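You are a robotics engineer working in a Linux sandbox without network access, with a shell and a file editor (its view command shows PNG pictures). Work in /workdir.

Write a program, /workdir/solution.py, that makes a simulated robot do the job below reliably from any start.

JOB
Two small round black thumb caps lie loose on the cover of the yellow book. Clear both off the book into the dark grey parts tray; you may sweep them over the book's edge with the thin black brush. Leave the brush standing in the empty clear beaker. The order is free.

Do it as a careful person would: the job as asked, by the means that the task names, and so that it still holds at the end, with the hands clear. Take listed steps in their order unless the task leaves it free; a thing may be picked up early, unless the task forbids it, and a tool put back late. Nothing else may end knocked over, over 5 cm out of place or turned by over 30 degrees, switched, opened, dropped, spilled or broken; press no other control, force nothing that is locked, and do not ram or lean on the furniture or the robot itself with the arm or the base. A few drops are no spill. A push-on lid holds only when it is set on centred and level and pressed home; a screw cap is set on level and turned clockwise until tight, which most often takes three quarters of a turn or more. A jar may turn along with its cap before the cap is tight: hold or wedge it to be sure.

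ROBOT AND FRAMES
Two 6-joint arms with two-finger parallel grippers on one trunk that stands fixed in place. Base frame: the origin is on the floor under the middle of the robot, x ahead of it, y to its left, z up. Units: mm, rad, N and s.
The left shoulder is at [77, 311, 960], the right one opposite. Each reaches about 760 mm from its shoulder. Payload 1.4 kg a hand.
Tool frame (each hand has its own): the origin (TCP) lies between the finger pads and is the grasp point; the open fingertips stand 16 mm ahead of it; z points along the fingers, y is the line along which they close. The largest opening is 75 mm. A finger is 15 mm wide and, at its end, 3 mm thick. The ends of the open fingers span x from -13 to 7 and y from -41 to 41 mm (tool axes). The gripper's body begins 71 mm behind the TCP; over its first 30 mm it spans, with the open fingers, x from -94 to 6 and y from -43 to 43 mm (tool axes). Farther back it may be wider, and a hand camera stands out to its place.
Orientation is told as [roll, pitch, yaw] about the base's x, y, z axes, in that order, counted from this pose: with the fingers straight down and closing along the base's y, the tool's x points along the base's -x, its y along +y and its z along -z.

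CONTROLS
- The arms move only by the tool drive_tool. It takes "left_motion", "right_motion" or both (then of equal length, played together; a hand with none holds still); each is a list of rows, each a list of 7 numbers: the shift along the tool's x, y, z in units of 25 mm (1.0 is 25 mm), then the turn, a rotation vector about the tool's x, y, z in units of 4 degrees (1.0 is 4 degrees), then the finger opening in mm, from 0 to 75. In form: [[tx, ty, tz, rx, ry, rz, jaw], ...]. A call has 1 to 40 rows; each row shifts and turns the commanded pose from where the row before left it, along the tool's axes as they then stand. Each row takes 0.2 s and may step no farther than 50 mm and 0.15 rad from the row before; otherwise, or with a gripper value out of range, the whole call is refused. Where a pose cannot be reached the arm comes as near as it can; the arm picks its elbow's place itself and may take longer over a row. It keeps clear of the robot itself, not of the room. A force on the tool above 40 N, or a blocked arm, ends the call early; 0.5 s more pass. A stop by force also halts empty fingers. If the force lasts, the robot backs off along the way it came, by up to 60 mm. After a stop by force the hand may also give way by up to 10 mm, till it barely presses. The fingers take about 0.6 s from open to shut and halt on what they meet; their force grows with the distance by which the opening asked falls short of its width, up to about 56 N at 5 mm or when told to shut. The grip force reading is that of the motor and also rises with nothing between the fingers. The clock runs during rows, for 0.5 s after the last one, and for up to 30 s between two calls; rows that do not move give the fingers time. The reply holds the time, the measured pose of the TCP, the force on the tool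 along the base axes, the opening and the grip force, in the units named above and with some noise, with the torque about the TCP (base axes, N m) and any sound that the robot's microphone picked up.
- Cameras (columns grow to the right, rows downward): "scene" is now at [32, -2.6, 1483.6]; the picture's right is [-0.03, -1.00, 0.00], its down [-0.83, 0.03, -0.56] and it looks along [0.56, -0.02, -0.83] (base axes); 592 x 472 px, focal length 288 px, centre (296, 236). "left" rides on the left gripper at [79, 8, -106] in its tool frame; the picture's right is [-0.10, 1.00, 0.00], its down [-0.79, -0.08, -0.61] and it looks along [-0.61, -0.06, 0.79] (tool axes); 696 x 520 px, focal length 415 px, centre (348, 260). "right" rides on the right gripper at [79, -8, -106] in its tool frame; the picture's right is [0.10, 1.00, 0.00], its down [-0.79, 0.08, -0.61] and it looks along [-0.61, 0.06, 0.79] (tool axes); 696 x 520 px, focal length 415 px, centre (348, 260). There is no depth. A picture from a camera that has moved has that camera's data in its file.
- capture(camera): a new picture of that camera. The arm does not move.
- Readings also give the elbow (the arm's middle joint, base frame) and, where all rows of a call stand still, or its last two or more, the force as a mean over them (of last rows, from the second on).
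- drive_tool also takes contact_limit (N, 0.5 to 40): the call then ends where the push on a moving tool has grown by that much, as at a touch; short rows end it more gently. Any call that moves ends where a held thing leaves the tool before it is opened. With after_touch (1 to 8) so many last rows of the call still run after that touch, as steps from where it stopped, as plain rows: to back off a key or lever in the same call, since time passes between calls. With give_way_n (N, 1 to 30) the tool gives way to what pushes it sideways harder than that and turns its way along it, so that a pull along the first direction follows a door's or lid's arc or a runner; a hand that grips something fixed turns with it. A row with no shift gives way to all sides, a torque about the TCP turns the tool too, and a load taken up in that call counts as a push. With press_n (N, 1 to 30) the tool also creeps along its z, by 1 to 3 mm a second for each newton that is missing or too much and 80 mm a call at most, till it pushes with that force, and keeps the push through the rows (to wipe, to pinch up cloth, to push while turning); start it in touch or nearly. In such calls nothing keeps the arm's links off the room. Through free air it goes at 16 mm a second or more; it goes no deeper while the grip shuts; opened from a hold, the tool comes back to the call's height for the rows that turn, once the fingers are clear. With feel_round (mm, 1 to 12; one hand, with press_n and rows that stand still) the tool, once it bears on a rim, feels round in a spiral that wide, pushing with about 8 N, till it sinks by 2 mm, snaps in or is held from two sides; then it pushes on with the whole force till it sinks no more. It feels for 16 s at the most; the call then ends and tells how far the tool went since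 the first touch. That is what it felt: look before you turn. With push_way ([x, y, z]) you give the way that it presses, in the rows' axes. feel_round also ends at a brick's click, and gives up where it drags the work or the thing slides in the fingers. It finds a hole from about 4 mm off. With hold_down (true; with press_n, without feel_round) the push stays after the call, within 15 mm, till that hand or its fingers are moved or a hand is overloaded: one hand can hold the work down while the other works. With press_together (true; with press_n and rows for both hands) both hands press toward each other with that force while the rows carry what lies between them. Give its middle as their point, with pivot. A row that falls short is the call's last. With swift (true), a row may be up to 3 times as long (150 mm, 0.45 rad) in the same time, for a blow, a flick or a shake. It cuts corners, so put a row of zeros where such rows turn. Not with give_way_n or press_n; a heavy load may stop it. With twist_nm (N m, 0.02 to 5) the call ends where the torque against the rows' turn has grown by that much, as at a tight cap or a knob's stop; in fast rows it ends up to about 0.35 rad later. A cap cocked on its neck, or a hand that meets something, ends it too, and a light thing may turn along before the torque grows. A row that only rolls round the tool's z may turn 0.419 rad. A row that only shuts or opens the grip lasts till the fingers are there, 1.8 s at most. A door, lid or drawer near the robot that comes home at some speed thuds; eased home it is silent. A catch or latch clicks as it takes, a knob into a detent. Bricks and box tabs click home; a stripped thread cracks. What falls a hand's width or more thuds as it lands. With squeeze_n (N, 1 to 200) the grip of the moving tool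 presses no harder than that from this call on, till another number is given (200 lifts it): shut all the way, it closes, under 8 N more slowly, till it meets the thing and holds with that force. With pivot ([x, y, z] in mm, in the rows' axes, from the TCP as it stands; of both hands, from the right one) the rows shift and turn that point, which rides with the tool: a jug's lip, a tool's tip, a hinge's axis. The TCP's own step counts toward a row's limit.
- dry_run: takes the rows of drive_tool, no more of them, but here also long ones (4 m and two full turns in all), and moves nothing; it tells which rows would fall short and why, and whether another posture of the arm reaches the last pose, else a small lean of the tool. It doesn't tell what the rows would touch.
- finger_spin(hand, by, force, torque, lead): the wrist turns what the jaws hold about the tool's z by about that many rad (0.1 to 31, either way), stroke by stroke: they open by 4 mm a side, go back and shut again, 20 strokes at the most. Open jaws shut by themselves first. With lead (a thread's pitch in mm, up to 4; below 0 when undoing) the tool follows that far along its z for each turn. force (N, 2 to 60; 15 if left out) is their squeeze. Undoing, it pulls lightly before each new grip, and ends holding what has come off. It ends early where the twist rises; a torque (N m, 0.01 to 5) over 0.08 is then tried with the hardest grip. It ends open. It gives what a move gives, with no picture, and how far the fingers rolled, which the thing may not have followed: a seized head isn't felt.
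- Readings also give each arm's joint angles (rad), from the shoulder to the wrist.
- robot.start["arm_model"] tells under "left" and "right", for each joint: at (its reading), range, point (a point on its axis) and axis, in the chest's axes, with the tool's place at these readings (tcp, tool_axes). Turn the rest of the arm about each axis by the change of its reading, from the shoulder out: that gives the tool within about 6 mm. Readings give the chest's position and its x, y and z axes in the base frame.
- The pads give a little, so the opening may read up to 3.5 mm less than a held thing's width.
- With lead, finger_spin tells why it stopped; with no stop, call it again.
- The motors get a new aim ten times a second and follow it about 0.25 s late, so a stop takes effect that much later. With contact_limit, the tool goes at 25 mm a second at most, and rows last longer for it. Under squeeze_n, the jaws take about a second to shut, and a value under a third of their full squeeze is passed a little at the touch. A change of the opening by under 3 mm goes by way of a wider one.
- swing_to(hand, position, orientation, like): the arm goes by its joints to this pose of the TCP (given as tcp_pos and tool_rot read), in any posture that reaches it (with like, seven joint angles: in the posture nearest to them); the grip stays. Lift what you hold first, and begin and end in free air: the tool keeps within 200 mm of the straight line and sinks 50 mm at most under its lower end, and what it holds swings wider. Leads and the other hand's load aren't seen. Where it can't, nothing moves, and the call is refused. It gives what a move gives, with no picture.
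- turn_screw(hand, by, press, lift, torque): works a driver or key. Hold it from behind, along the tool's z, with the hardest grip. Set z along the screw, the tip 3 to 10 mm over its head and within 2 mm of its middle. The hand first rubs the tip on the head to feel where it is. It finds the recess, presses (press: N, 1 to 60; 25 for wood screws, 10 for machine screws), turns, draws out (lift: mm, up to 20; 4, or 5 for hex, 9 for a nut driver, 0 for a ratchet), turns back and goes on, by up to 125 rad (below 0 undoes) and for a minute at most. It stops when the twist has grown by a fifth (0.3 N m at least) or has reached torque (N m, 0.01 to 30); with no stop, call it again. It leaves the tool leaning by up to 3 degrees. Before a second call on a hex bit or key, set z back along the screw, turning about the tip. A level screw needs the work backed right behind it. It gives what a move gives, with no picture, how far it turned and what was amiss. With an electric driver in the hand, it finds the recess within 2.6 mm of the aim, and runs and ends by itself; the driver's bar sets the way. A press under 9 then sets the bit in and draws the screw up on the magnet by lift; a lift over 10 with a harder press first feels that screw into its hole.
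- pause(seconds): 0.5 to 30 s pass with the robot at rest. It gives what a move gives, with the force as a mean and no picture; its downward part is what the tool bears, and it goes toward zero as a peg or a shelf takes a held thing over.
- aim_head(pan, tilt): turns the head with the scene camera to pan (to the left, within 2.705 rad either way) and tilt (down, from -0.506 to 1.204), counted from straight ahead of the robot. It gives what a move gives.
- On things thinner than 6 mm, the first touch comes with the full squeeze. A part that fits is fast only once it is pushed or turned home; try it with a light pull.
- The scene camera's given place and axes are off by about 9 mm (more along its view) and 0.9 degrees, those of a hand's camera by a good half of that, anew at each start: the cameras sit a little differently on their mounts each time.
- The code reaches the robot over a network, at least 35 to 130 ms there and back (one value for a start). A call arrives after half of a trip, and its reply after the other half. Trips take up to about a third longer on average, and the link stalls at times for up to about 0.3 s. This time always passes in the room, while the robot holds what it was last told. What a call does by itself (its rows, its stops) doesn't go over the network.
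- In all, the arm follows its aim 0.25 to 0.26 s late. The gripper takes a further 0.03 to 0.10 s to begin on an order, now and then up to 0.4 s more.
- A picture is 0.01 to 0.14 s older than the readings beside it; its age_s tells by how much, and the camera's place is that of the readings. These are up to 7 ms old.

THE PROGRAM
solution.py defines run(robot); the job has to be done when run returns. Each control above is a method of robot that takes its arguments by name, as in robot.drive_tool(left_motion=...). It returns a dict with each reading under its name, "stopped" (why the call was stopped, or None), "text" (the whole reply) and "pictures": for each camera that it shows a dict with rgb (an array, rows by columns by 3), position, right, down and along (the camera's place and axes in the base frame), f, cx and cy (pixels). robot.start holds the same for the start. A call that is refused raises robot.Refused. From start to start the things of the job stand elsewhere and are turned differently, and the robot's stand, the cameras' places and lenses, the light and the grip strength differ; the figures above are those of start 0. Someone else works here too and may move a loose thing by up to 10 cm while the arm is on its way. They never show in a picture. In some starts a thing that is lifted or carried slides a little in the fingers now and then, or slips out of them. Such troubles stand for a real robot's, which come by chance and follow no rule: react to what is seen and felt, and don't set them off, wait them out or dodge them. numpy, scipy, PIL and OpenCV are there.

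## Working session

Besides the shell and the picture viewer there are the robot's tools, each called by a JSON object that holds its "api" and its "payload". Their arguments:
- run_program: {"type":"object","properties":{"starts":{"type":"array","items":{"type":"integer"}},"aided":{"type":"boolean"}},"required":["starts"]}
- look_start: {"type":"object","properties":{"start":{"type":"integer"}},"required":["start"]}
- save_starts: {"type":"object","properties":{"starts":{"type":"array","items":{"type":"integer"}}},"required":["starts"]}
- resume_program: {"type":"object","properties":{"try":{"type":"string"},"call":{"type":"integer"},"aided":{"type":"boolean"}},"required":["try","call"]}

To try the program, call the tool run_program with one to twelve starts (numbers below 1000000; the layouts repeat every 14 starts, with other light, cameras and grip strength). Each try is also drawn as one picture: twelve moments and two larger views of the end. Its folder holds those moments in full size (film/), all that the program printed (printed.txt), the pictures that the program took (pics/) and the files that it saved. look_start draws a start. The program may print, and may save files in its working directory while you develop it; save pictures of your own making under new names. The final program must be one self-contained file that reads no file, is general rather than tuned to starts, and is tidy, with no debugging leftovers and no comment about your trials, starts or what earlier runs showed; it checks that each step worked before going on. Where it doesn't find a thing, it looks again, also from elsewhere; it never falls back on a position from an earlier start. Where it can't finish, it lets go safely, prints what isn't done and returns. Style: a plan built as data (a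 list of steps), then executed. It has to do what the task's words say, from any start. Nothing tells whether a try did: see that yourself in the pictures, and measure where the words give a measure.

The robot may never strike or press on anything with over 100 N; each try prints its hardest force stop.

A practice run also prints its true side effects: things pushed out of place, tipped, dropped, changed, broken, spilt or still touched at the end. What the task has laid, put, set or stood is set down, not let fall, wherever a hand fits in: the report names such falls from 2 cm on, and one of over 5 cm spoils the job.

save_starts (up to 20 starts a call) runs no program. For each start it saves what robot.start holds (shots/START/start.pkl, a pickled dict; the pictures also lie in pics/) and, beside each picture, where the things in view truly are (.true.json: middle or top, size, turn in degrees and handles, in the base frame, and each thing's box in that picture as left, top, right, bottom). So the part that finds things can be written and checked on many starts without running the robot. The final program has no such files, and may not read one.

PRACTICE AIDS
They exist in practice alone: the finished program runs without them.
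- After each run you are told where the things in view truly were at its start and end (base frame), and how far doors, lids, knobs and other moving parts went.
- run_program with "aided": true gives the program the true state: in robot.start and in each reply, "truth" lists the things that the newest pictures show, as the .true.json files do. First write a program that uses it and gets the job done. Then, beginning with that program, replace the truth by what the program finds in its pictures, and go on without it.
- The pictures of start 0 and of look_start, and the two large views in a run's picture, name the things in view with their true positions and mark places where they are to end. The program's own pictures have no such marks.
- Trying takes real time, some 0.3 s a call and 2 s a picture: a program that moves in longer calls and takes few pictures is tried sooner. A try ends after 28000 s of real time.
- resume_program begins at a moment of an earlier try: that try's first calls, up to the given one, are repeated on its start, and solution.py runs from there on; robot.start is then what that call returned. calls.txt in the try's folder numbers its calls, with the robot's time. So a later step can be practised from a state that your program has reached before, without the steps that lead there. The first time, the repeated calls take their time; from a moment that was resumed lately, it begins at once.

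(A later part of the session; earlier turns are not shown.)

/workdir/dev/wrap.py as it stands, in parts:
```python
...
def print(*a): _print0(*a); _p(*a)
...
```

{"api": "run_program", "payload": {"starts": [305,403,404,405,406,407,408,409,410,411]}}

```text
start 305: the program ran to its end; ended at 281 s after 118 calls; force stops 0; side effects: none; picture: runs/025_start305/film.png
truly, at the start (base frame, mm): thumb cap middle [522.0, 62.0, 794.0], turned 68.0 degrees; grey parts tray top [630.0, -24.0, 764.0], turned 0.0 degrees; thumb cap middle [601.0, 98.0, 794.0], turned -125.0 degrees; antistatic brush middle [530.0, -262.0, 758.0], turned -83.0 degrees; beaker top [682.0, -248.0, 754.0], turned -179.0 degrees; lab beaker middle [684.0, -248.0, 797.0], turned -179.0 degrees; parts tray middle [630.0, -24.0, 771.0], turned 0.0 degrees; paperback middle [584.0, 74.0, 774.0], turned 170.0 degrees; notebook middle [600.0, 50.0, 756.0], turned 0.0 degrees
truly, at the end (base frame, mm): thumb cap middle [647.0, -26.0, 773.0], turned 56.0 degrees; grey parts tray top [630.0, -24.0, 764.0], turned 0.0 degrees; thumb cap middle [608.0, -32.0, 773.0], turned -111.0 degrees; antistatic brush middle [678.0, -233.0, 822.0], turned 75.0 degrees; beaker top [682.0, -248.0, 754.0], turned -179.0 degrees
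truly, parts that move: thumb stick turns from 0 (shut) to 20 (open) degrees: -0 at the start, -0 to -0 on the way, -0 at the end; ribbon cable turns from 0 (shut) to 50 (open) degrees: 0.1 at the start, 0.1 to 0.1 on the way, 0.1 at the end; tweezer leg turns from 0 (shut) to 4 (open) degrees: -0 at the start, -0 to -0 on the way, -0 at the end; thumb stick turns from 0 (shut) to 20 (open) degrees: -0 at the start, -0 to -0 on the way, -0 at the end; thumb stick turns from 0 (shut) to 20 (open) degrees: -0 at the start, -0 to -0 on the way, -0 at the end; ribbon loop turns from 0 (shut) to 50 (open) degrees: -0 at the start, -0 to -0 on the way, -0 at the end; flex contact pad turns from 0 (shut) to 50 (open) degrees: 1.5 at the start, 1.5 to 1.5 on the way, 1.5 at the end; flex tail turns from 0 (shut) to 50 (open) degrees: -0 at the start, -0 to -0 on the way, -0 at the end
Done: cameras calibrated
Done: head camera in line with the hands
Done: both thumb caps in the tray
Done: brush standing in the beaker
Done: hands clear

start 403: the program ran to its end; ended at 256 s after 106 calls; force stops 0; side effects: none; picture: runs/025_start403/film.png
truly, at the start (base frame, mm): thumb cap middle [522.0, 62.0, 794.0], turned 68.0 degrees; grey parts tray top [630.0, -24.0, 764.0], turned 0.0 degrees; thumb cap middle [601.0, 98.0, 794.0], turned -125.0 degrees; antistatic brush middle [530.0, -262.0, 758.0], turned -83.0 degrees; beaker top [682.0, -248.0, 754.0], turned -179.0 degrees; lab beaker middle [684.0, -248.0, 797.0], turned -179.0 degrees; parts tray middle [630.0, -24.0, 771.0], turned 0.0 degrees; paperback middle [584.0, 74.0, 774.0], turned 170.0 degrees; notebook middle [600.0, 50.0, 756.0], turned 0.0 degrees
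truly, at the end (base frame, mm): thumb cap middle [645.0, -22.0, 773.0], turned 57.0 degrees; grey parts tray top [630.0, -24.0, 764.0], turned 0.0 degrees; thumb cap middle [608.0, -30.0, 773.0], turned -123.0 degrees; antistatic brush middle [682.0, -244.0, 817.0], turned 113.0 degrees; beaker top [682.0, -248.0, 754.0], turned -179.0 degrees
truly, parts that move: thumb stick turns from 0 (shut) to 20 (open) degrees: -0 at the start, -0 to -0 on the way, -0 at the end; ribbon loop turns from 0 (shut) to 50 (open) degrees: -0 at the start, -0 to -0 on the way, -0 at the end; thumb stick turns from 0 (shut) to 20 (open) degrees: -0 at the start, -0 to -0 on the way, -0 at the end; tweezer leg turns from 0 (shut) to 4 (open) degrees: -0 at the start, -0 to -0 on the way, -0 at the end; ribbon cable turns from 0 (shut) to 50 (open) degrees: 0.1 at the start, 0.1 to 0.1 on the way, 0.1 at the end; flex contact pad turns from 0 (shut) to 50 (open) degrees: 1.5 at the start, 1.5 to 1.5 on the way, 1.5 at the end; thumb stick turns from 0 (shut) to 20 (open) degrees: -0 at the start, -0 to -0 on the way, -0 at the end; flex tail turns from 0 (shut) to 50 (open) degrees: -0 at the start, -0 to -0 on the way, -0 at the end
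Done: cameras calibrated
Done: head camera in line with the hands
Done: both thumb caps in the tray
Done: brush standing in the beaker
Done: hands clear

start 404: the program ran to its end; ended at 237 s after 101 calls; force stops 0; side effects: none; picture: runs/025_start404/film.png
truly, at the start (base frame, mm): thumb cap middle [533.0, 43.0, 794.0], turned -114.0 degrees; grey parts tray top [630.0, -24.0, 764.0], turned 0.0 degrees; thumb cap middle [648.0, 121.0, 794.0], turned 118.0 degrees; antistatic brush middle [549.0, -309.0, 758.0], turned -116.0 degrees; beaker top [591.0, -158.0, 754.0], turned 110.0 degrees; paperback middle [584.0, 74.0, 774.0], turned 170.0 degrees; notebook middle [600.0, 50.0, 756.0], turned 0.0 degrees; lab beaker middle [592.0, -160.0, 797.0], turned 110.0 degrees; parts tray middle [630.0, -24.0, 771.0], turned 0.0 degrees
truly, at the end (base frame, mm): thumb cap middle [655.0, -19.0, 773.0], turned -123.0 degrees; grey parts tray top [630.0, -24.0, 764.0], turned 0.0 degrees; thumb cap middle [607.0, -35.0, 773.0], turned 114.0 degrees; antistatic brush middle [583.0, -175.0, 815.0], turned -117.0 degrees; beaker top [591.0, -158.0, 754.0], turned 110.0 degrees
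truly, parts that move: thumb stick turns from 0 (shut) to 20 (open) degrees: -0 at the start, -0 to -0 on the way, -0 at the end; ribbon cable turns from 0 (shut) to 50 (open) degrees: 0.1 at the start, 0.1 to 0.1 on the way, 0.1 at the end; ribbon loop turns from 0 (shut) to 50 (open) degrees: -0 at the start, -0 to -0 on the way, -0 at the end; thumb stick turns from 0 (shut) to 20 (open) degrees: -0 at the start, -0 to -0 on the way, -0 at the end; tweezer leg turns from 0 (shut) to 4 (open) degrees: -0 at the start, -0 to -0 on the way, -0 at the end; flex contact pad turns from 0 (shut) to 50 (open) degrees: 1.5 at the start, 1.5 to 1.5 on the way, 1.5 at the end; thumb stick turns from 0 (shut) to 20 (open) degrees: -0 at the start, -0 to -0 on the way, -0 at the end; flex tail turns from 0 (shut) to 50 (open) degrees: -0 at the start, -0 to -0 on the way, -0 at the end
Done: cameras calibrated
Done: head camera in line with the hands
Done: both thumb caps in the tray
Done: brush standing in the beaker
Done: hands clear

start 405: the program ran to its end; ended at 341 s after 141 calls; force stops 0; side effects: none; picture: runs/025_start405/film.png
truly, at the start (base frame, mm): thumb cap middle [593.0, 113.0, 794.0], turned -168.0 degrees; grey parts tray top [630.0, 26.0, 764.0], turned 0.0 degrees; thumb cap middle [640.0, 130.0, 794.0], turned -29.0 degrees; antistatic brush middle [578.0, -74.0, 758.0], turned -167.0 degrees; beaker top [613.0, -279.0, 754.0], turned -130.0 degrees; paperback middle [584.0, 124.0, 774.0], turned 171.0 degrees; notebook middle [600.0, 100.0, 756.0], turned 0.0 degrees; parts tray middle [630.0, 26.0, 771.0], turned 0.0 degrees
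truly, at the end (base frame, mm): thumb cap middle [648.0, 33.0, 773.0], turned 179.0 degrees; grey parts tray top [630.0, 26.0, 764.0], turned 0.0 degrees; thumb cap middle [607.0, 26.0, 773.0], turned -38.0 degrees; antistatic brush middle [603.0, -296.0, 815.0], turned -139.0 degrees; beaker top [613.0, -279.0, 754.0], turned -130.0 degrees; lab beaker middle [614.0, -278.0, 797.0], turned -130.0 degrees
truly, parts that move: thumb stick turns from 0 (shut) to 20 (open) degrees: -0 at the start, -0 to -0 on the way, -0 at the end; tweezer leg turns from 0 (shut) to 4 (open) degrees: -0 at the start, -0 to -0 on the way, -0 at the end; ribbon loop turns from 0 (shut) to 50 (open) degrees: -0 at the start, -0 to -0 on the way, -0 at the end; flex contact pad turns from 0 (shut) to 50 (open) degrees: 1.5 at the start, 1.5 to 1.5 on the way, 1.5 at the end; thumb stick turns from 0 (shut) to 20 (open) degrees: -0 at the start, -0 to -0 on the way, -0 at the end; thumb stick turns from 0 (shut) to 20 (open) degrees: -0 at the start, -0 to -0 on the way, -0 at the end; ribbon cable turns from 0 (shut) to 50 (open) degrees: 0.1 at the start, 0.1 to 0.1 on the way, 0.1 at the end; flex tail turns from 0 (shut) to 50 (open) degrees: -0 at the start, -0 to -0 on the way, -0 at the end
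Setback on the way to 'both thumb caps in the tray': the cap is not where it was
Setback on the way to 'brush standing in the beaker': the held thing slipped out
Done: cameras calibrated
Done: head camera in line with the hands
Done: both thumb caps in the tray
Done: brush standing in the beaker
Done: hands clear

start 406: the program ran to its end; ended at 259 s after 108 calls; force stops 0; side effects: none; picture: runs/025_start406/film.png
truly, at the start (base frame, mm): thumb cap middle [630.0, 139.0, 794.0], turned -145.0 degrees; grey parts tray top [680.0, 26.0, 764.0], turned 0.0 degrees; thumb cap middle [689.0, 104.0, 794.0], turned 140.0 degrees; antistatic brush middle [534.0, -116.0, 758.0], turned -63.0 degrees; beaker top [710.0, -121.0, 754.0], turned -128.0 degrees; lab beaker middle [711.0, -120.0, 797.0], turned -128.0 degrees; parts tray middle [680.0, 26.0, 771.0], turned 0.0 degrees; paperback middle [634.0, 124.0, 774.0], turned 171.0 degrees
truly, at the end (base frame, mm): thumb cap middle [679.0, 16.0, 773.0], turned -132.0 degrees; grey parts tray top [680.0, 26.0, 764.0], turned 0.0 degrees; thumb cap middle [650.0, 32.0, 773.0], turned 162.0 degrees; antistatic brush middle [714.0, -117.0, 817.0], turned 45.0 degrees; beaker top [710.0, -121.0, 754.0], turned -128.0 degrees
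truly, parts that move: tweezer leg turns from 0 (shut) to 4 (open) degrees: -0 at the start, -0 to -0 on the way, -0 at the end; swivel cap turns from 0 (shut) to 360 (open) degrees: -0 at the start, -0 to -0 on the way, -0 at the end; thumb stick turns from 0 (shut) to 20 (open) degrees: -0 at the start, -0 to -0 on the way, -0 at the end; ribbon cable turns from 0 (shut) to 50 (open) degrees: 0.1 at the start, 0.1 to 0.1 on the way, 0.1 at the end; ribbon loop turns from 0 (shut) to 50 (open) degrees: -0 at the start, -0 to -0 on the way, -0 at the end; flex contact pad turns from 0 (shut) to 50 (open) degrees: 1.5 at the start, 1.5 to 1.5 on the way, 1.5 at the end; thumb stick turns from 0 (shut) to 20 (open) degrees: -0 at the start, -0 to -0 on the way, -0 at the end; thumb stick turns from 0 (shut) to 20 (open) degrees: -0 at the start, -0 to -0 on the way, -0 at the end
Setback on the way to 'both thumb caps in the tray': the cap is not where it was
Done: cameras calibrated
Done: head camera in line with the hands
Done: both thumb caps in the tray
Done: brush standing in the beaker
Done: hands clear

start 407: the program ran to its end; ended at 384 s after 146 calls; force stops 0; side effects: none; picture: runs/025_start407/film.png
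truly, at the start (base frame, mm): thumb cap middle [636.0, 226.0, 794.0], turned 77.0 degrees; grey parts tray top [630.0, 76.0, 764.0], turned 0.0 degrees; thumb cap middle [585.0, 133.0, 794.0], turned 49.0 degrees; antistatic brush middle [532.0, -89.0, 758.0], turned -157.0 degrees; lab beaker middle [638.0, -256.0, 797.0], turned -98.0 degrees; parts tray middle [630.0, 76.0, 771.0], turned 0.0 degrees; paperback middle [584.0, 174.0, 774.0], turned 170.0 degrees; notebook middle [600.0, 150.0, 756.0], turned 0.0 degrees
truly, at the end (base frame, mm): thumb cap middle [648.0, 66.0, 773.0], turned 63.0 degrees; grey parts tray top [630.0, 76.0, 764.0], turned 0.0 degrees; thumb cap middle [606.0, 74.0, 773.0], turned 46.0 degrees; antistatic brush middle [628.0, -248.0, 821.0], turned 124.0 degrees; beaker top [638.0, -258.0, 754.0], turned -98.0 degrees
truly, parts that move: thumb stick turns from 0 (shut) to 20 (open) degrees: -0 at the start, -0 to -0 on the way, -0 at the end; ribbon cable turns from 0 (shut) to 50 (open) degrees: 0.1 at the start, 0.1 to 0.1 on the way, 0.1 at the end; ribbon loop turns from 0 (shut) to 50 (open) degrees: -0 at the start, -0 to -0 on the way, -0 at the end; tweezer leg turns from 0 (shut) to 4 (open) degrees: -0 at the start, -0 to -0 on the way, -0 at the end; thumb stick turns from 0 (shut) to 20 (open) degrees: -0 at the start, -0 to -0 on the way, -0 at the end; thumb stick turns from 0 (shut) to 20 (open) degrees: -0 at the start, -0 to -0 on the way, -0 at the end; flex contact pad turns from 0 (shut) to 50 (open) degrees: 1.5 at the start, 1.5 to 1.5 on the way, 1.5 at the end; flex tail turns from 0 (shut) to 50 (open) degrees: -0 at the start, -0 to -0 on the way, -0 at the end
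Setback on the way to 'brush standing in the beaker': the brush is not seen over the beaker
While drawing back: stopped in row 21 (right hand): the arm was blocked; the commanded pose is now the measured one
While drawing back: stopped in row 20 (right hand): the arm was blocked; the commanded pose is now the measured one
While drawing back: stopped in row 20 (right hand): the arm was blocked; the commanded pose is now the measured one
Done: cameras calibrated
Done: head camera in line with the hands
Done: both thumb caps in the tray
Done: brush standing in the beaker
Done: hands clear

start 408: the program ran to its end; ended at 251 s after 103 calls; force stops 0; side effects: none; picture: runs/025_start408/film.png
truly, at the start (base frame, mm): thumb cap middle [622.0, 102.0, 794.0], turned 179.0 degrees; grey parts tray top [680.0, 26.0, 764.0], turned 0.0 degrees; thumb cap middle [593.0, 148.0, 794.0], turned -34.0 degrees; antistatic brush middle [671.0, -112.0, 758.0], turned 174.0 degrees; beaker top [618.0, -259.0, 754.0], turned -180.0 degrees; lab beaker middle [620.0, -259.0, 797.0], turned -180.0 degrees; paperback middle [634.0, 124.0, 774.0], turned 170.0 degrees; notebook middle [650.0, 100.0, 756.0], turned 0.0 degrees; parts tray middle [680.0, 26.0, 771.0], turned 0.0 degrees
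truly, at the end (base frame, mm): thumb cap middle [645.0, 34.0, 773.0], turned -176.0 degrees; grey parts tray top [680.0, 26.0, 764.0], turned 0.0 degrees; thumb cap middle [678.0, 18.0, 773.0], turned -24.0 degrees; antistatic brush middle [608.0, -276.0, 815.0], turned -118.0 degrees; beaker top [618.0, -259.0, 754.0], turned -180.0 degrees; lab beaker middle [620.0, -259.0, 797.0], turned -180.0 degrees
truly, parts that move: thumb stick turns from 0 (shut) to 20 (open) degrees: -0 at the start, -0 to -0 on the way, -0 at the end; tweezer leg turns from 0 (shut) to 4 (open) degrees: -0 at the start, -0 to -0 on the way, -0 at the end; thumb stick turns from 0 (shut) to 20 (open) degrees: -0 at the start, -0 to -0 on the way, -0 at the end; swivel cap turns from 0 (shut) to 360 (open) degrees: -0 at the start, -0 to -0 on the way, -0 at the end; flex contact pad turns from 0 (shut) to 50 (open) degrees: 1.5 at the start, 1.5 to 1.5 on the way, 1.5 at the end; ribbon cable turns from 0 (shut) to 50 (open) degrees: 0.1 at the start, 0.1 to 0.1 on the way, 0.1 at the end; ribbon loop turns from 0 (shut) to 50 (open) degrees: -0 at the start, -0 to -0 on the way, -0 at the end; flex tail turns from 0 (shut) to 50 (open) degrees: -0 at the start, -0 to -0 on the way, -0 at the end
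Done: cameras calibrated
Done: head camera in line with the hands
Done: both thumb caps in the tray
Done: brush standing in the beaker
Done: hands clear

start 409: the program ran to its end; ended at 232 s after 100 calls; force stops 0; side effects: none; picture: runs/025_start409/film.png
truly, at the start (base frame, mm): thumb cap middle [601.0, 156.0, 794.0], turned 17.0 degrees; grey parts tray top [630.0, 26.0, 764.0], turned 0.0 degrees; thumb cap middle [646.0, 124.0, 794.0], turned -85.0 degrees; antistatic brush middle [517.0, -214.0, 758.0], turned 140.0 degrees; beaker top [667.0, -104.0, 754.0], turned -87.0 degrees; lab beaker middle [667.0, -102.0, 797.0], turned -87.0 degrees; parts tray middle [630.0, 26.0, 771.0], turned 0.0 degrees; paperback middle [584.0, 124.0, 774.0], turned 169.0 degrees; notebook middle [600.0, 100.0, 756.0], turned 0.0 degrees
truly, at the end (base frame, mm): thumb cap middle [635.0, 11.0, 773.0], turned 35.0 degrees; grey parts tray top [630.0, 26.0, 764.0], turned 0.0 degrees; thumb cap middle [609.0, 30.0, 773.0], turned -103.0 degrees; antistatic brush middle [651.0, -114.0, 815.0], turned -160.0 degrees; beaker top [667.0, -104.0, 754.0], turned -87.0 degrees
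truly, parts that move: thumb stick turns from 0 (shut) to 20 (open) degrees: -0 at the start, -0 to -0 on the way, -0 at the end; tweezer leg turns from 0 (shut) to 4 (open) degrees: -0 at the start, -0 to -0 on the way, -0 at the end; swivel cap turns from 0 (shut) to 360 (open) degrees: -0 at the start, -0 to -0 on the way, -0 at the end; ribbon cable turns from 0 (shut) to 50 (open) degrees: 0.1 at the start, 0.1 to 0.1 on the way, 0.1 at the end; ribbon loop turns from 0 (shut) to 50 (open) degrees: -0 at the start, -0 to -0 on the way, -0 at the end; flex contact pad turns from 0 (shut) to 50 (open) degrees: 1.5 at the start, 1.5 to 1.5 on the way, 1.5 at the end; thumb stick turns from 0 (shut) to 20 (open) degrees: -0 at the start, -0 to -0 on the way, -0 at the end; thumb stick turns from 0 (shut) to 20 (open) degrees: -0 at the start, -0 to -0 on the way, -0 at the end
Done: cameras calibrated
Done: head camera in line with the hands
Done: both thumb caps in the tray
Done: brush standing in the beaker
Done: hands clear

start 410: the program ran to its end; ended at 264 s after 116 calls; force stops 0; side effects: none; picture: runs/025_start410/film.png
truly, at the start (base frame, mm): thumb cap middle [573.0, 99.0, 794.0], turned 46.0 degrees; grey parts tray top [630.0, -23.0, 764.0], turned 0.0 degrees; thumb cap middle [636.0, 122.0, 794.0], turned 41.0 degrees; antistatic brush middle [479.0, -120.0, 758.0], turned 84.0 degrees; beaker top [665.0, -174.0, 754.0], turned -11.0 degrees; paperback middle [584.0, 74.0, 774.0], turned 167.0 degrees; notebook middle [600.0, 50.0, 756.0], turned 0.0 degrees; parts tray middle [630.0, -23.0, 771.0], turned 0.0 degrees; lab beaker middle [663.0, -174.0, 797.0], turned -11.0 degrees
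truly, at the end (base frame, mm): thumb cap middle [654.0, -16.0, 773.0], turned 45.0 degrees; grey parts tray top [630.0, -23.0, 764.0], turned 0.0 degrees; thumb cap middle [607.0, -32.0, 773.0], turned 40.0 degrees; antistatic brush middle [648.0, -187.0, 815.0], turned -102.0 degrees; beaker top [665.0, -174.0, 754.0], turned -12.0 degrees
truly, parts that move: thumb stick turns from 0 (shut) to 20 (open) degrees: -0 at the start, -0 to -0 on the way, -0 at the end; ribbon cable turns from 0 (shut) to 50 (open) degrees: 0.1 at the start, 0.1 to 0.1 on the way, 0.1 at the end; ribbon loop turns from 0 (shut) to 50 (open) degrees: -0 at the start, -0 to -0 on the way, -0 at the end; tweezer leg turns from 0 (shut) to 4 (open) degrees: -0 at the start, -0 to -0 on the way, -0 at the end; thumb stick turns from 0 (shut) to 20 (open) degrees: -0 at the start, -0 to -0 on the way, -0 at the end; thumb stick turns from 0 (shut) to 20 (open) degrees: -0 at the start, -0 to -0 on the way, -0 at the end; flex contact pad turns from 0 (shut) to 50 (open) degrees: 1.5 at the start, 1.5 to 1.5 on the way, 1.5 at the end; flex tail turns from 0 (shut) to 50 (open) degrees: -0 at the start, -0 to -0 on the way, -0 at the end
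Setback on the way to 'both thumb caps in the tray': the cap is not where it was
Done: cameras calibrated
Done: head camera in line with the hands
Done: both thumb caps in the tray
Done: brush standing in the beaker
Done: hands clear

start 411: the program ran to its end; ended at 305 s after 119 calls; force stops 0; side effects: none; picture: runs/025_start411/film.png
truly, at the start (base frame, mm): thumb cap middle [514.0, 191.0, 794.0], turned -167.0 degrees; grey parts tray top [630.0, 76.0, 764.0], turned 0.0 degrees; thumb cap middle [626.0, 211.0, 794.0], turned 39.0 degrees; antistatic brush middle [598.0, -94.0, 758.0], turned -105.0 degrees; parts tray middle [630.0, 76.0, 771.0], turned 0.0 degrees; paperback middle [584.0, 174.0, 774.0], turned 168.0 degrees; notebook middle [600.0, 150.0, 756.0], turned 0.0 degrees; lab beaker middle [706.0, -253.0, 797.0], turned 179.0 degrees
truly, at the end (base frame, mm): thumb cap middle [610.0, 73.0, 773.0], turned 177.0 degrees; grey parts tray top [632.0, 76.0, 764.0], turned 0.0 degrees; thumb cap middle [645.0, 64.0, 773.0], turned 27.0 degrees; antistatic brush middle [691.0, -268.0, 815.0], turned -123.0 degrees; beaker top [704.0, -253.0, 754.0], turned 179.0 degrees
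truly, parts that move: thumb stick turns from 0 (shut) to 20 (open) degrees: -0 at the start, -0 to -0 on the way, -0 at the end; tweezer leg turns from 0 (shut) to 4 (open) degrees: -0 at the start, -0 to -0 on the way, -0 at the end; thumb stick turns from 0 (shut) to 20 (open) degrees: -0 at the start, -0 to -0 on the way, -0 at the end; thumb stick turns from 0 (shut) to 20 (open) degrees: -0 at the start, -0 to -0 on the way, -0 at the end; ribbon cable turns from 0 (shut) to 50 (open) degrees: 0.1 at the start, 0.1 to 0.1 on the way, 0.1 at the end; ribbon loop turns from 0 (shut) to 50 (open) degrees: -0 at the start, -0 to -0 on the way, -0 at the end; flex contact pad turns from 0 (shut) to 50 (open) degrees: 1.5 at the start, 1.5 to 1.5 on the way, 1.5 at the end; flex tail turns from 0 (shut) to 50 (open) degrees: -0 at the start, -0 to -0 on the way, -0 at the end
Setback on the way to 'both thumb caps in the tray': the cap is not where it was
Done: cameras calibrated
Done: head camera in line with the hands
Done: both thumb caps in the tray
Done: brush standing in the beaker
Done: hands clear
```

```bash
cd /workdir && cp solution.py solution_025.py && sed -n 66,112p runs/025_start407/calls.txt | cut -c1-110 | tr '\n' ';'; ls runs/025_start407/pics/*.png | sed 's/.*\///; s/.png//' | tr '\n' ' '; ls runs/025_start407/film
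```

```text
66 143.1 s capture;67 144.9 s drive_tool;68 146.7 s drive_tool;69 148.5 s drive_tool;70 149.9 s drive_tool;71 151.1 s drive_tool;72 154.1 s drive_tool;73 163.2 s drive_tool;74 167.8 s drive_tool;75 172.8 s drive_tool;76 174.0 s drive_tool;77 175.0 s drive_tool;78 175.1 s capture;79 175.2 s capture;80 181.0 s drive_tool;81 189.9 s drive_tool;82 194.5 s drive_tool;83 198.5 s drive_tool;84 202.3 s drive_tool;85 206.7 s drive_tool;86 212.0 s drive_tool;87 213.9 s drive_tool;88 217.7 s drive_tool;89 220.9 s drive_tool;90 225.1 s drive_tool;91 229.7 s drive_tool;92 234.8 s drive_tool;93 236.4 s drive_tool;94 239.8 s drive_tool;95 242.8 s drive_tool;96 246.8 s drive_tool;97 251.2 s drive_tool;98 256.4 s drive_tool;99 257.4 s drive_tool;100 258.9 s drive_tool;101 260.2 s drive_tool;102 261.6 s drive_tool;103 262.8 s drive_tool;104 264.4 s drive_tool;105 266.2 s drive_tool;106 270.4 s drive_tool;107 271.6 s drive_tool;108 273.0 s aim_head;109 273.1 s capture;110 280.6 s capture;111 286.0 s drive_tool;112 286.1 s capture;000_left 000_right 000_scene 005_left 006_right 007_scene 009_scene 012_right 016_left 020_scene 023_left 026_left 029_left 032_left 037_left 048_left 050_left 053_left 057_left 062_left 073_left 077_scene 078_scene 080_right 083_right 098_scene 099_left 136_scene 137_scene 139_right 141_right 157_scene 158_left 160_scene 161_left 170_scene 171_scene 173_right 175_right 00_0s.png
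01_23s.png
02_54s.png
03_77s.png
04_101s.png
05_126s.png
06_151s.png
07_190s.png
08_243s.png
09_281s.png
10_338s.png
11_384s.png
```

View /workdir/runs/025_start407/film.png

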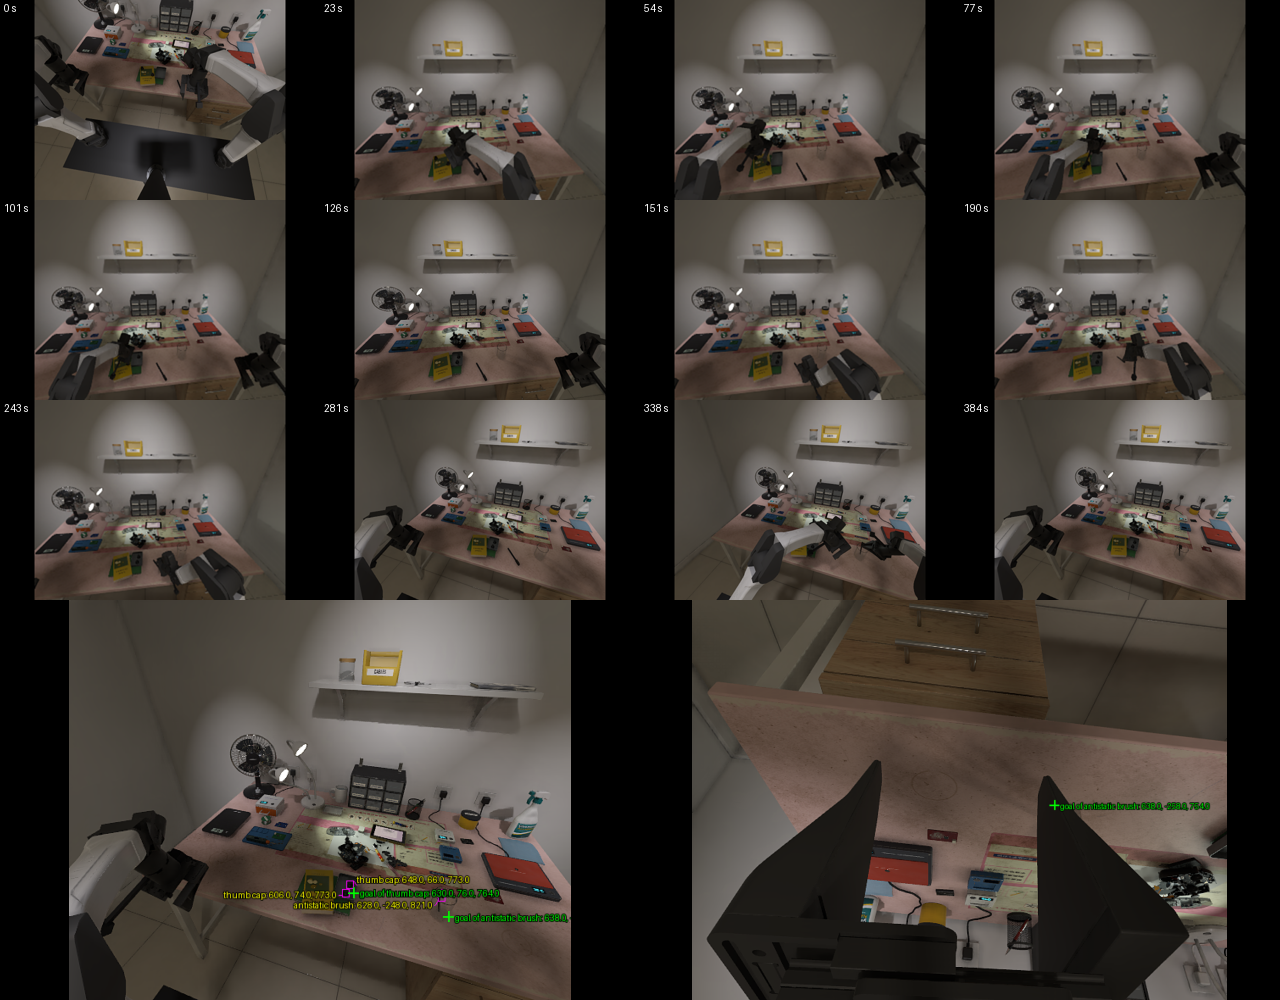

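```bash
cd /workdir && ./mkdev && ./py - <<'E'
import cv2,numpy as np
d='runs/025_start407/'
a=cv2.imread(d+'pics/098_scene.png')[260:420,270:430]; b=cv2.imread(d+'pics/099_left.png'); c=cv2.imread(d+'film/08_243s.png')[312:472,270:430]
im=np.hstack([cv2.resize(a,(400,400),interpolation=cv2.INTER_CUBIC),cv2.resize(b[::-1,::-1],(535,400)),cv2.resize(c,(400,400),interpolation=cv2.INTER_CUBIC)])
cv2.imwrite('v.png',(255*(im/255.)**.6).astype(np.uint8))
E
```

```text
(no output)
```

View /workdir/v.png

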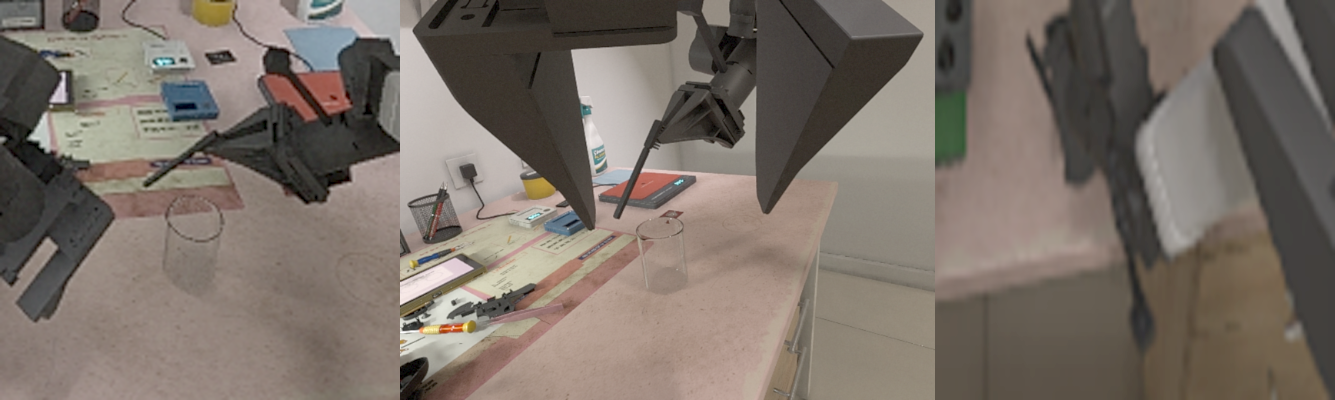

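{"api": "run_program", "payload": {"starts": [407], "aided": true}}

```text
start 407: the program ran to its end; ended at 223 s after 98 calls; force stops 0; side effects: none; picture: runs/026_start407/film.png
truly, at the start (base frame, mm): thumb cap middle [636.0, 226.0, 794.0], turned 77.0 degrees; grey parts tray top [630.0, 76.0, 764.0], turned 0.0 degrees; thumb cap middle [585.0, 133.0, 794.0], turned 49.0 degrees; antistatic brush middle [532.0, -89.0, 758.0], turned -157.0 degrees; lab beaker middle [638.0, -256.0, 797.0], turned -98.0 degrees; parts tray middle [630.0, 76.0, 771.0], turned 0.0 degrees; paperback middle [584.0, 174.0, 774.0], turned 170.0 degrees; notebook middle [600.0, 150.0, 756.0], turned 0.0 degrees
truly, at the end (base frame, mm): thumb cap middle [646.0, 66.0, 773.0], turned 63.0 degrees; grey parts tray top [630.0, 76.0, 764.0], turned 0.0 degrees; thumb cap middle [604.0, 75.0, 773.0], turned 56.0 degrees; antistatic brush middle [622.0, -273.0, 816.0], turned -131.0 degrees; beaker top [638.0, -258.0, 754.0], turned -98.0 degrees
truly, parts that move: thumb stick turns from 0 (shut) to 20 (open) degrees: -0 at the start, -0 to -0 on the way, -0 at the end; ribbon cable turns from 0 (shut) to 50 (open) degrees: 0.1 at the start, 0.1 to 0.1 on the way, 0.1 at the end; ribbon loop turns from 0 (shut) to 50 (open) degrees: -0 at the start, -0 to -0 on the way, -0 at the end; tweezer leg turns from 0 (shut) to 4 (open) degrees: -0 at the start, -0 to -0 on the way, -0 at the end; thumb stick turns from 0 (shut) to 20 (open) degrees: -0 at the start, -0 to -0 on the way, -0 at the end; thumb stick turns from 0 (shut) to 20 (open) degrees: -0 at the start, -0 to -0 on the way, -0 at the end; flex contact pad turns from 0 (shut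) to 50 (open) degrees: 1.5 at the start, 1.5 to 1.5 on the way, 1.5 at the end; flex tail turns from 0 (shut) to 50 (open) degrees: -0 at the start, -0 to -0 on the way, -0 at the end
Done: cameras calibrated
Done: head camera in line with the hands
Done: both thumb caps in the tray
Done: brush standing in the beaker
Done: hands clear
```

```bash
cd /workdir && cat > solution.py <<'E'
def run(robot):
    s = robot.start
    print(s["stopped"], s["right_tcp_pos"], s["right_tool_rot"], s["right_force"], s["right_width"])
    for c in ("scene", "right"):
        print([t for t in robot.capture(camera=c).get("truth", []) if "brush" in t["name"]][:1])
E
```

```text
(no output)
```

{"api": "resume_program", "payload": {"try": "025_start407", "call": 72, "aided": true}}

```text
start 407: the program ran to its end; ended at 154 s after 2 calls; force stops 0; side effects: board brush is still touched; picture: runs/027_start407/film.png
truly, at the start (base frame, mm): thumb cap middle [636.0, 226.0, 794.0], turned 77.0 degrees; grey parts tray top [630.0, 76.0, 764.0], turned 0.0 degrees; thumb cap middle [585.0, 133.0, 794.0], turned 49.0 degrees; antistatic brush middle [532.0, -89.0, 758.0], turned -157.0 degrees; lab beaker middle [638.0, -256.0, 797.0], turned -98.0 degrees; parts tray middle [630.0, 76.0, 771.0], turned 0.0 degrees; paperback middle [584.0, 174.0, 774.0], turned 170.0 degrees; notebook middle [600.0, 150.0, 756.0], turned 0.0 degrees
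truly, at the end (base frame, mm): thumb cap middle [648.0, 66.0, 773.0], turned 63.0 degrees; grey parts tray top [630.0, 76.0, 764.0], turned 0.0 degrees; thumb cap middle [606.0, 74.0, 773.0], turned 46.0 degrees; antistatic brush middle [532.0, -79.0, 783.0], turned -156.0 degrees; beaker top [638.0, -258.0, 754.0], turned -98.0 degrees; lab beaker middle [638.0, -256.0, 797.0], turned -98.0 degrees; parts tray middle [630.0, 76.0, 771.0], turned 0.0 degrees; notebook middle [600.0, 150.0, 756.0], turned 0.0 degrees; pair of tweezers middle [782.0, -99.0, 755.0], turned -134.0 degrees; paperback middle [584.0, 174.0, 774.0], turned 171.0 degrees; tweezer leg middle [778.0, -112.0, 755.0], turned to -0.0 degrees (shut 0.0, open 4.0); worn battery pack middle [768.0, 55.0, 753.0], turned -34.0 degrees; thumb stick middle [776.0, 80.0, 782.0], turned to -0.0 degrees (shut 0.0, open 20.0); swivel cap middle [829.0, -51.0, 758.0], turned to -0.0 degrees (shut 0.0, open 360.0); ribbon cable middle [804.0, 57.0, 777.0], turned to 0.1 degrees (shut 0.0, open 50.0); inner frame middle [843.0, -93.0, 757.0], turned -123.0 degrees
truly, parts that move: thumb stick turns from 0 (shut) to 20 (open) degrees: -0 at the start, -0 to -0 on the way, -0 at the end; ribbon cable turns from 0 (shut) to 50 (open) degrees: 0.1 at the start, 0.1 to 0.1 on the way, 0.1 at the end; ribbon loop turns from 0 (shut) to 50 (open) degrees: -0 at the start, -0 to -0 on the way, -0 at the end; tweezer leg turns from 0 (shut) to 4 (open) degrees: -0 at the start, -0 to -0 on the way, -0 at the end; thumb stick turns from 0 (shut) to 20 (open) degrees: -0 at the start, -0 to -0 on the way, -0 at the end; flex contact pad turns from 0 (shut) to 50 (open) degrees: 1.5 at the start, 1.5 to 1.5 on the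 way, 1.5 at the end; flex cable turns from 0 (shut) to 50 (open) degrees: -0 at the start, -0 to -0 on the way, -0 at the end; swivel cap turns from 0 (shut) to 360 (open) degrees: -0 at the start, -0 to -0 on the way, -0 at the end
None [484.8, -100.5, 792.0] [0.019, -0.798, 0.428] [-0.3, 0.3, -2.1] 12.8
[{'name': 'antistatic brush', 'centre': [532.0, -79.0, 783.0], 'size': [138.0, 14.0, 17.0], 'yaw': -156.0, 'tilt': 1, 'foot_top_z': [773.0, 793.0]}]
[{'name': 'antistatic brush', 'centre': [532.0, -79.0, 783.0], 'size': [138.0, 14.0, 17.0], 'yaw': -156.0, 'tilt': 1, 'foot_top_z': [773.0, 793.0]}]
```

{"api": "resume_program", "payload": {"try": "025_start407", "call": 85, "aided": true}}

```text
start 407: the program ran to its end; ended at 207 s after 2 calls; force stops 0; side effects: board brush is still touched; picture: runs/028_start407/film.png
truly, at the start (base frame, mm): thumb cap middle [636.0, 226.0, 794.0], turned 77.0 degrees; grey parts tray top [630.0, 76.0, 764.0], turned 0.0 degrees; thumb cap middle [585.0, 133.0, 794.0], turned 49.0 degrees; antistatic brush middle [532.0, -89.0, 758.0], turned -157.0 degrees; lab beaker middle [638.0, -256.0, 797.0], turned -98.0 degrees; parts tray middle [630.0, 76.0, 771.0], turned 0.0 degrees; paperback middle [584.0, 174.0, 774.0], turned 170.0 degrees; notebook middle [600.0, 150.0, 756.0], turned 0.0 degrees
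truly, at the end (base frame, mm): thumb cap middle [648.0, 66.0, 773.0], turned 63.0 degrees; grey parts tray top [630.0, 76.0, 764.0], turned 0.0 degrees; thumb cap middle [606.0, 74.0, 773.0], turned 46.0 degrees; antistatic brush middle [570.0, -71.0, 778.0], turned -158.0 degrees; beaker top [638.0, -258.0, 754.0], turned -98.0 degrees; parts tray middle [630.0, 76.0, 771.0], turned 0.0 degrees; lab beaker middle [638.0, -256.0, 797.0], turned -98.0 degrees; notebook middle [600.0, 150.0, 756.0], turned 0.0 degrees; pair of tweezers middle [782.0, -99.0, 755.0], turned -134.0 degrees; tweezer leg middle [778.0, -112.0, 755.0], turned to -0.0 degrees (shut 0.0, open 4.0); paperback middle [584.0, 174.0, 774.0], turned 171.0 degrees; worn battery pack middle [768.0, 55.0, 753.0], turned -34.0 degrees; thumb stick middle [776.0, 80.0, 782.0], turned to -0.0 degrees (shut 0.0, open 20.0); swivel cap middle [829.0, -51.0, 758.0], turned to -0.0 degrees (shut 0.0, open 360.0); inner frame middle [843.0, -93.0, 757.0], turned -123.0 degrees; opened gamepad middle [816.0, 83.0, 766.0], turned -90.0 degrees
truly, parts that move: tweezer leg turns from 0 (shut) to 4 (open) degrees: -0 at the start, -0 to -0 on the way, -0 at the end; thumb stick turns from 0 (shut) to 20 (open) degrees: -0 at the start, -0 to -0 on the way, -0 at the end; swivel cap turns from 0 (shut) to 360 (open) degrees: -0 at the start, -0 to -0 on the way, -0 at the end; ribbon cable turns from 0 (shut) to 50 (open) degrees: 0.1 at the start, 0.1 to 0.1 on the way, 0.1 at the end; ribbon loop turns from 0 (shut) to 50 (open) degrees: -0 at the start, -0 to -0 on the way, -0 at the end
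None [516.1, -89.5, 802.8] [-0.001, -0.955, 0.436] [-1.6, -1.5, 8.6] 9.9
[{'name': 'antistatic brush', 'centre': [570.0, -71.0, 778.0], 'size': [138.0, 14.0, 17.0], 'yaw': -158.0, 'tilt': 17, 'foot_top_z': [750.0, 807.0]}]
[{'name': 'antistatic brush', 'centre': [570.0, -71.0, 778.0], 'size': [138.0, 14.0, 17.0], 'yaw': -158.0, 'tilt': 17, 'foot_top_z': [750.0, 807.0]}]
```

```bash
cd /workdir && cat src/*.py > solution.py && md5sum solution.py solution_025.py && wc -l src/*.py && cat src/40_arm.py
```

```text
760d487e1b76eda7bc0b9df2fb371672  solution.py
760d487e1b76eda7bc0b9df2fb371672  solution_025.py
   97 src/10_head.py
   56 src/20_kin.py
  272 src/30_plan.py
  176 src/40_arm.py
  270 src/50_see.py
  222 src/60_find.py
  461 src/70_job.py
 1554 total
# ---------------------------------------------------------------- moving an arm

STICTION = np.array([3, 14, 5, 5, 4, 5]) * 1e-3   # how far each joint trails its command
FAST, GENTLE, SLOW = 1.0, 0.5, 0.15               # shares of the longest row
ROW_SHIFT, ROW_TURN = 30.0, 0.09
EMPTY_WIDTH = 2.5                                 # fingers closer than this hold nothing
NO_LOAD = np.empty((1, 0, 3))     # a load: its points in tool axes, for each way it may hang


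def line(start, end, count=12):
    """Poses on the straight way from one pose to another."""
    share = np.linspace(0, 1, count)
    twist = Rotation.from_matrix(start.R.T @ end.R).as_rotvec()
    return Pose(start.p + np.outer(share, end.p - start.p), start.R @ turn(twist, share))


def effort(start, end):
    """How many rows at full speed a step takes."""
    step = start.inverse() @ end
    return np.maximum(np.linalg.norm(step.p, axis=-1) / ROW_SHIFT,
                      Rotation.from_matrix(step.R).magnitude() / ROW_TURN)


class Arm:
    """Drives one arm along joint paths, making up for the friction in its joints."""

    def __init__(self, robot, hand):
        self.robot, self.hand, self.reading = robot, hand, robot.start
        self.opening = 75.0
        self.load = NO_LOAD
        self.restart()

    def restart(self):
        self.command, self.lead, self.trim = self.pose, np.zeros(6), np.zeros(6)

    @property
    def pose(self):
        angles = self.reading[f"{self.hand}_tool_rot"]
        return Pose(np.array(self.reading[f"{self.hand}_tcp_pos"]),
                    Rotation.from_euler("xyz", angles).as_matrix() @ turn(Y, np.pi))

    @property
    def joints(self):
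        return np.delete(self.reading[f"{self.hand}_joint angles"], 2)

    @property
    def width(self):
        return self.reading[f"{self.hand}_width"]

    @property
    def body(self):
        """Points on the hand and along the forearm."""
        hand = self.pose.outward(np.vstack([-WRIST_TO_TCP, finger_points(self.width), HAND_BODY]))
        return np.vstack([hand, np.linspace(hand[0], self.reading[f"{self.hand}_elbow"], 10)])

    def drive(self, poses, **options):
        rows = []
        for pose in poses:
            way = line(self.command, pose, int(effort(self.command, pose) / 1.6) + 2)
            steps = way[:-1].inverse() @ way[1:]
            turns = Rotation.from_matrix(steps.R).as_rotvec()
            rows += np.column_stack([steps.p / 25, turns / (4 * DEG),
                                     np.full(len(turns), self.opening)]).tolist()
            self.command = pose
        for first in range(0, len(rows), 40):
            options[f"{self.hand}_motion"] = rows[first:first + 40]
            try:
                self.reading = self.robot.drive_tool(**options)
            except self.robot.Refused as refusal:
                raise Setback(str(refusal)) from refusal
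            if self.reading["stopped"] or "out of reach" in self.reading["text"]:
                self.restart()
                raise Setback(self.reading["stopped"] or f"the {self.hand} arm fell short")
        if self.load.size and self.width < EMPTY_WIDTH:
            raise Setback("the held thing slipped out")

    def set_fingers(self, opening, **options):
        self.opening = opening
        self.drive([self.command] * 2, **options)

    def follow(self, path, speed):
        """Run through joint angles, easing in and out and leading each joint by its stiction."""
        leads = [self.lead]
        for change in np.diff(path, axis=0):
            leads.append(np.clip(leads[-1] + 3 * change, -STICTION, STICTION))
        self.lead = leads[-1]
        aims = path + leads + self.trim
        aims[0] = joints_for(self.hand, self.command)[0]
        poses = tool_pose(self.hand, aims)
        way = np.r_[0, np.cumsum(effort(poses[:-1], poses[1:]))]
        share = np.linspace(0, 1, int(way[-1] / speed) + 2)[1:]
        stops = way[-1] * np.r_[share ** 2 * (3 - 2 * share), 1]
        rows = tool_pose(self.hand, np.column_stack([np.interp(stops, way, a) for a in aims.T]))
        self.drive([rows[i] for i in range(len(stops))])

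    def slide(self, goal, speed=GENTLE):
        """Move the tool in a straight line."""
        path, margin = joints_for(self.hand, line(self.pose, goal))
        if margin[1:].min() < -0.1:
            raise Setback(f"the {self.hand} arm cannot reach")
        self.follow(path, speed)

    def settle(self, goal, tolerance=1.5):
        """Move straight to a pose in free air, and correct until the readings agree with it."""
        self.slide(goal, SLOW)
        for _ in range(4):
            if np.linalg.norm(self.pose.p - goal.p) < tolerance:
                break
            miss = joints_for(self.hand, goal)[0] - joints_for(self.hand, self.pose)[0]
            self.trim = np.clip(self.trim + 0.6 * miss, -0.04, 0.04)
            self.slide(goal, SLOW)

    def touch_down(self, goal, depth):
        """Lower the tool past a pose in small steps until something holds it up."""
        for step in range(0, depth, 5):
            self.slide(goal - step * Z, SLOW)
            if self.pose.p[2] - (goal.p[2] - step) > 6:
                return
        raise Setback(f"the {self.hand} hand feels nothing under it")

    def rise(self, height):
        """Lift the fingers and their load straight up to a height, as far as the arm reaches."""
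        lowest = self.pose.outward(np.vstack([finger_points(0), *self.load]))[:, 2].min()
        way = line(self.pose, self.pose + (height - lowest) * Z)
        reached = np.cumprod(joints_for(self.hand, way)[1] > -0.05).sum()
        if lowest < height - 5 and reached > 1:
            self.slide(way[reached - 1])

    def lift_off(self, height, layout):
        """Raise the load a little, and away from what stands close by it."""
        shifts = np.column_stack(grid([-18, 0, 18], [-18, 0, 18], [height]))
        gaps = layout.clearance((self.pose + shifts).outward(self.load[0]))
        merit = np.minimum(gaps, 18) - np.linalg.norm(shifts, axis=1) / 3
        self.slide(self.pose + shifts[np.argmax(merit)], SLOW)

    def travel(self, goal, layout, speed=FAST, ample=45):
        """Go by the joints to a pose, rising and arching as far as the things require."""
        fingers = finger_points(max(self.width, self.opening))
        points = np.array([np.vstack([fingers, HAND_BODY, load]) for load in self.load])
        start, arch = self.pose, np.outer(np.sin(np.linspace(0, np.pi, 40)), [0, -1, 0, 0, 0, 0])
        for first, last, middle in sorted(product((0, 15, 35, 70, 120, 200), repeat=3), key=sum):
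            up, up_margin = joints_for(self.hand, line(start, start + first * Z))
            down, down_margin = joints_for(self.hand, line(goal + last * Z, goal))
            if min(up_margin.min(), down_margin.min()) < min(-0.05, up_margin[0]):
                continue
            path = np.vstack([up, np.linspace(up[-1], down[0], 40) + arch * middle / 400, down])
            swept = tool_pose(self.hand, path)[:, None].outward(points)
            gaps, level = layout.clearance(swept), swept[..., :2]
            needed = np.min([gaps[end] - 2 + 0.2 * np.abs(level - level[end]).max(axis=(2, 3))
                             for end in (0, -1)], axis=0)
            if np.all(gaps >= np.minimum(needed, ample)):
                return self.follow(path, speed)
        raise Setback(f"the {self.hand} arm finds no free way")


def viewpoint(layout, hand, other, target, distance, heading):
    """A tool pose clear of the other arm whose camera has the target just beyond the fingertips."""
    radial = bearing(target - shoulder(hand))
    swing, lean, share = grid(np.arange(-120, 121, 10) * DEG, np.arange(-20, 51, 5) * DEG,
                              [0.75, 0.88, 1, 1.15, 1.3])
    axes = tool_axes((radial if heading is None else heading) + swing, lean)
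    sight = distance * share[:, None] * (axes @ turn(Y, -24 * DEG) @ Z)
    tool = Pose(target - sight - axes @ HAND_CAMERA, axes)

    def crowding(index):
        points = tool[index].outward(np.vstack([finger_points(75), HAND_BODY]))
        return (tightness(layout.clearance(points), 30, 60)
                + tightness(KDTree(other.body).query(points)[0].min(axis=-1), 90, 150))

    cost = strain(hand, tool) + 2 * swing ** 2 + 4 * lean ** 2 + 12 * (share - 1) ** 2
    best, total = cheapest(cost, crowding, 1500)
    if not np.isfinite(total):
        raise Setback(f"the {hand} hand finds no place to look from")
    return tool[best]
```

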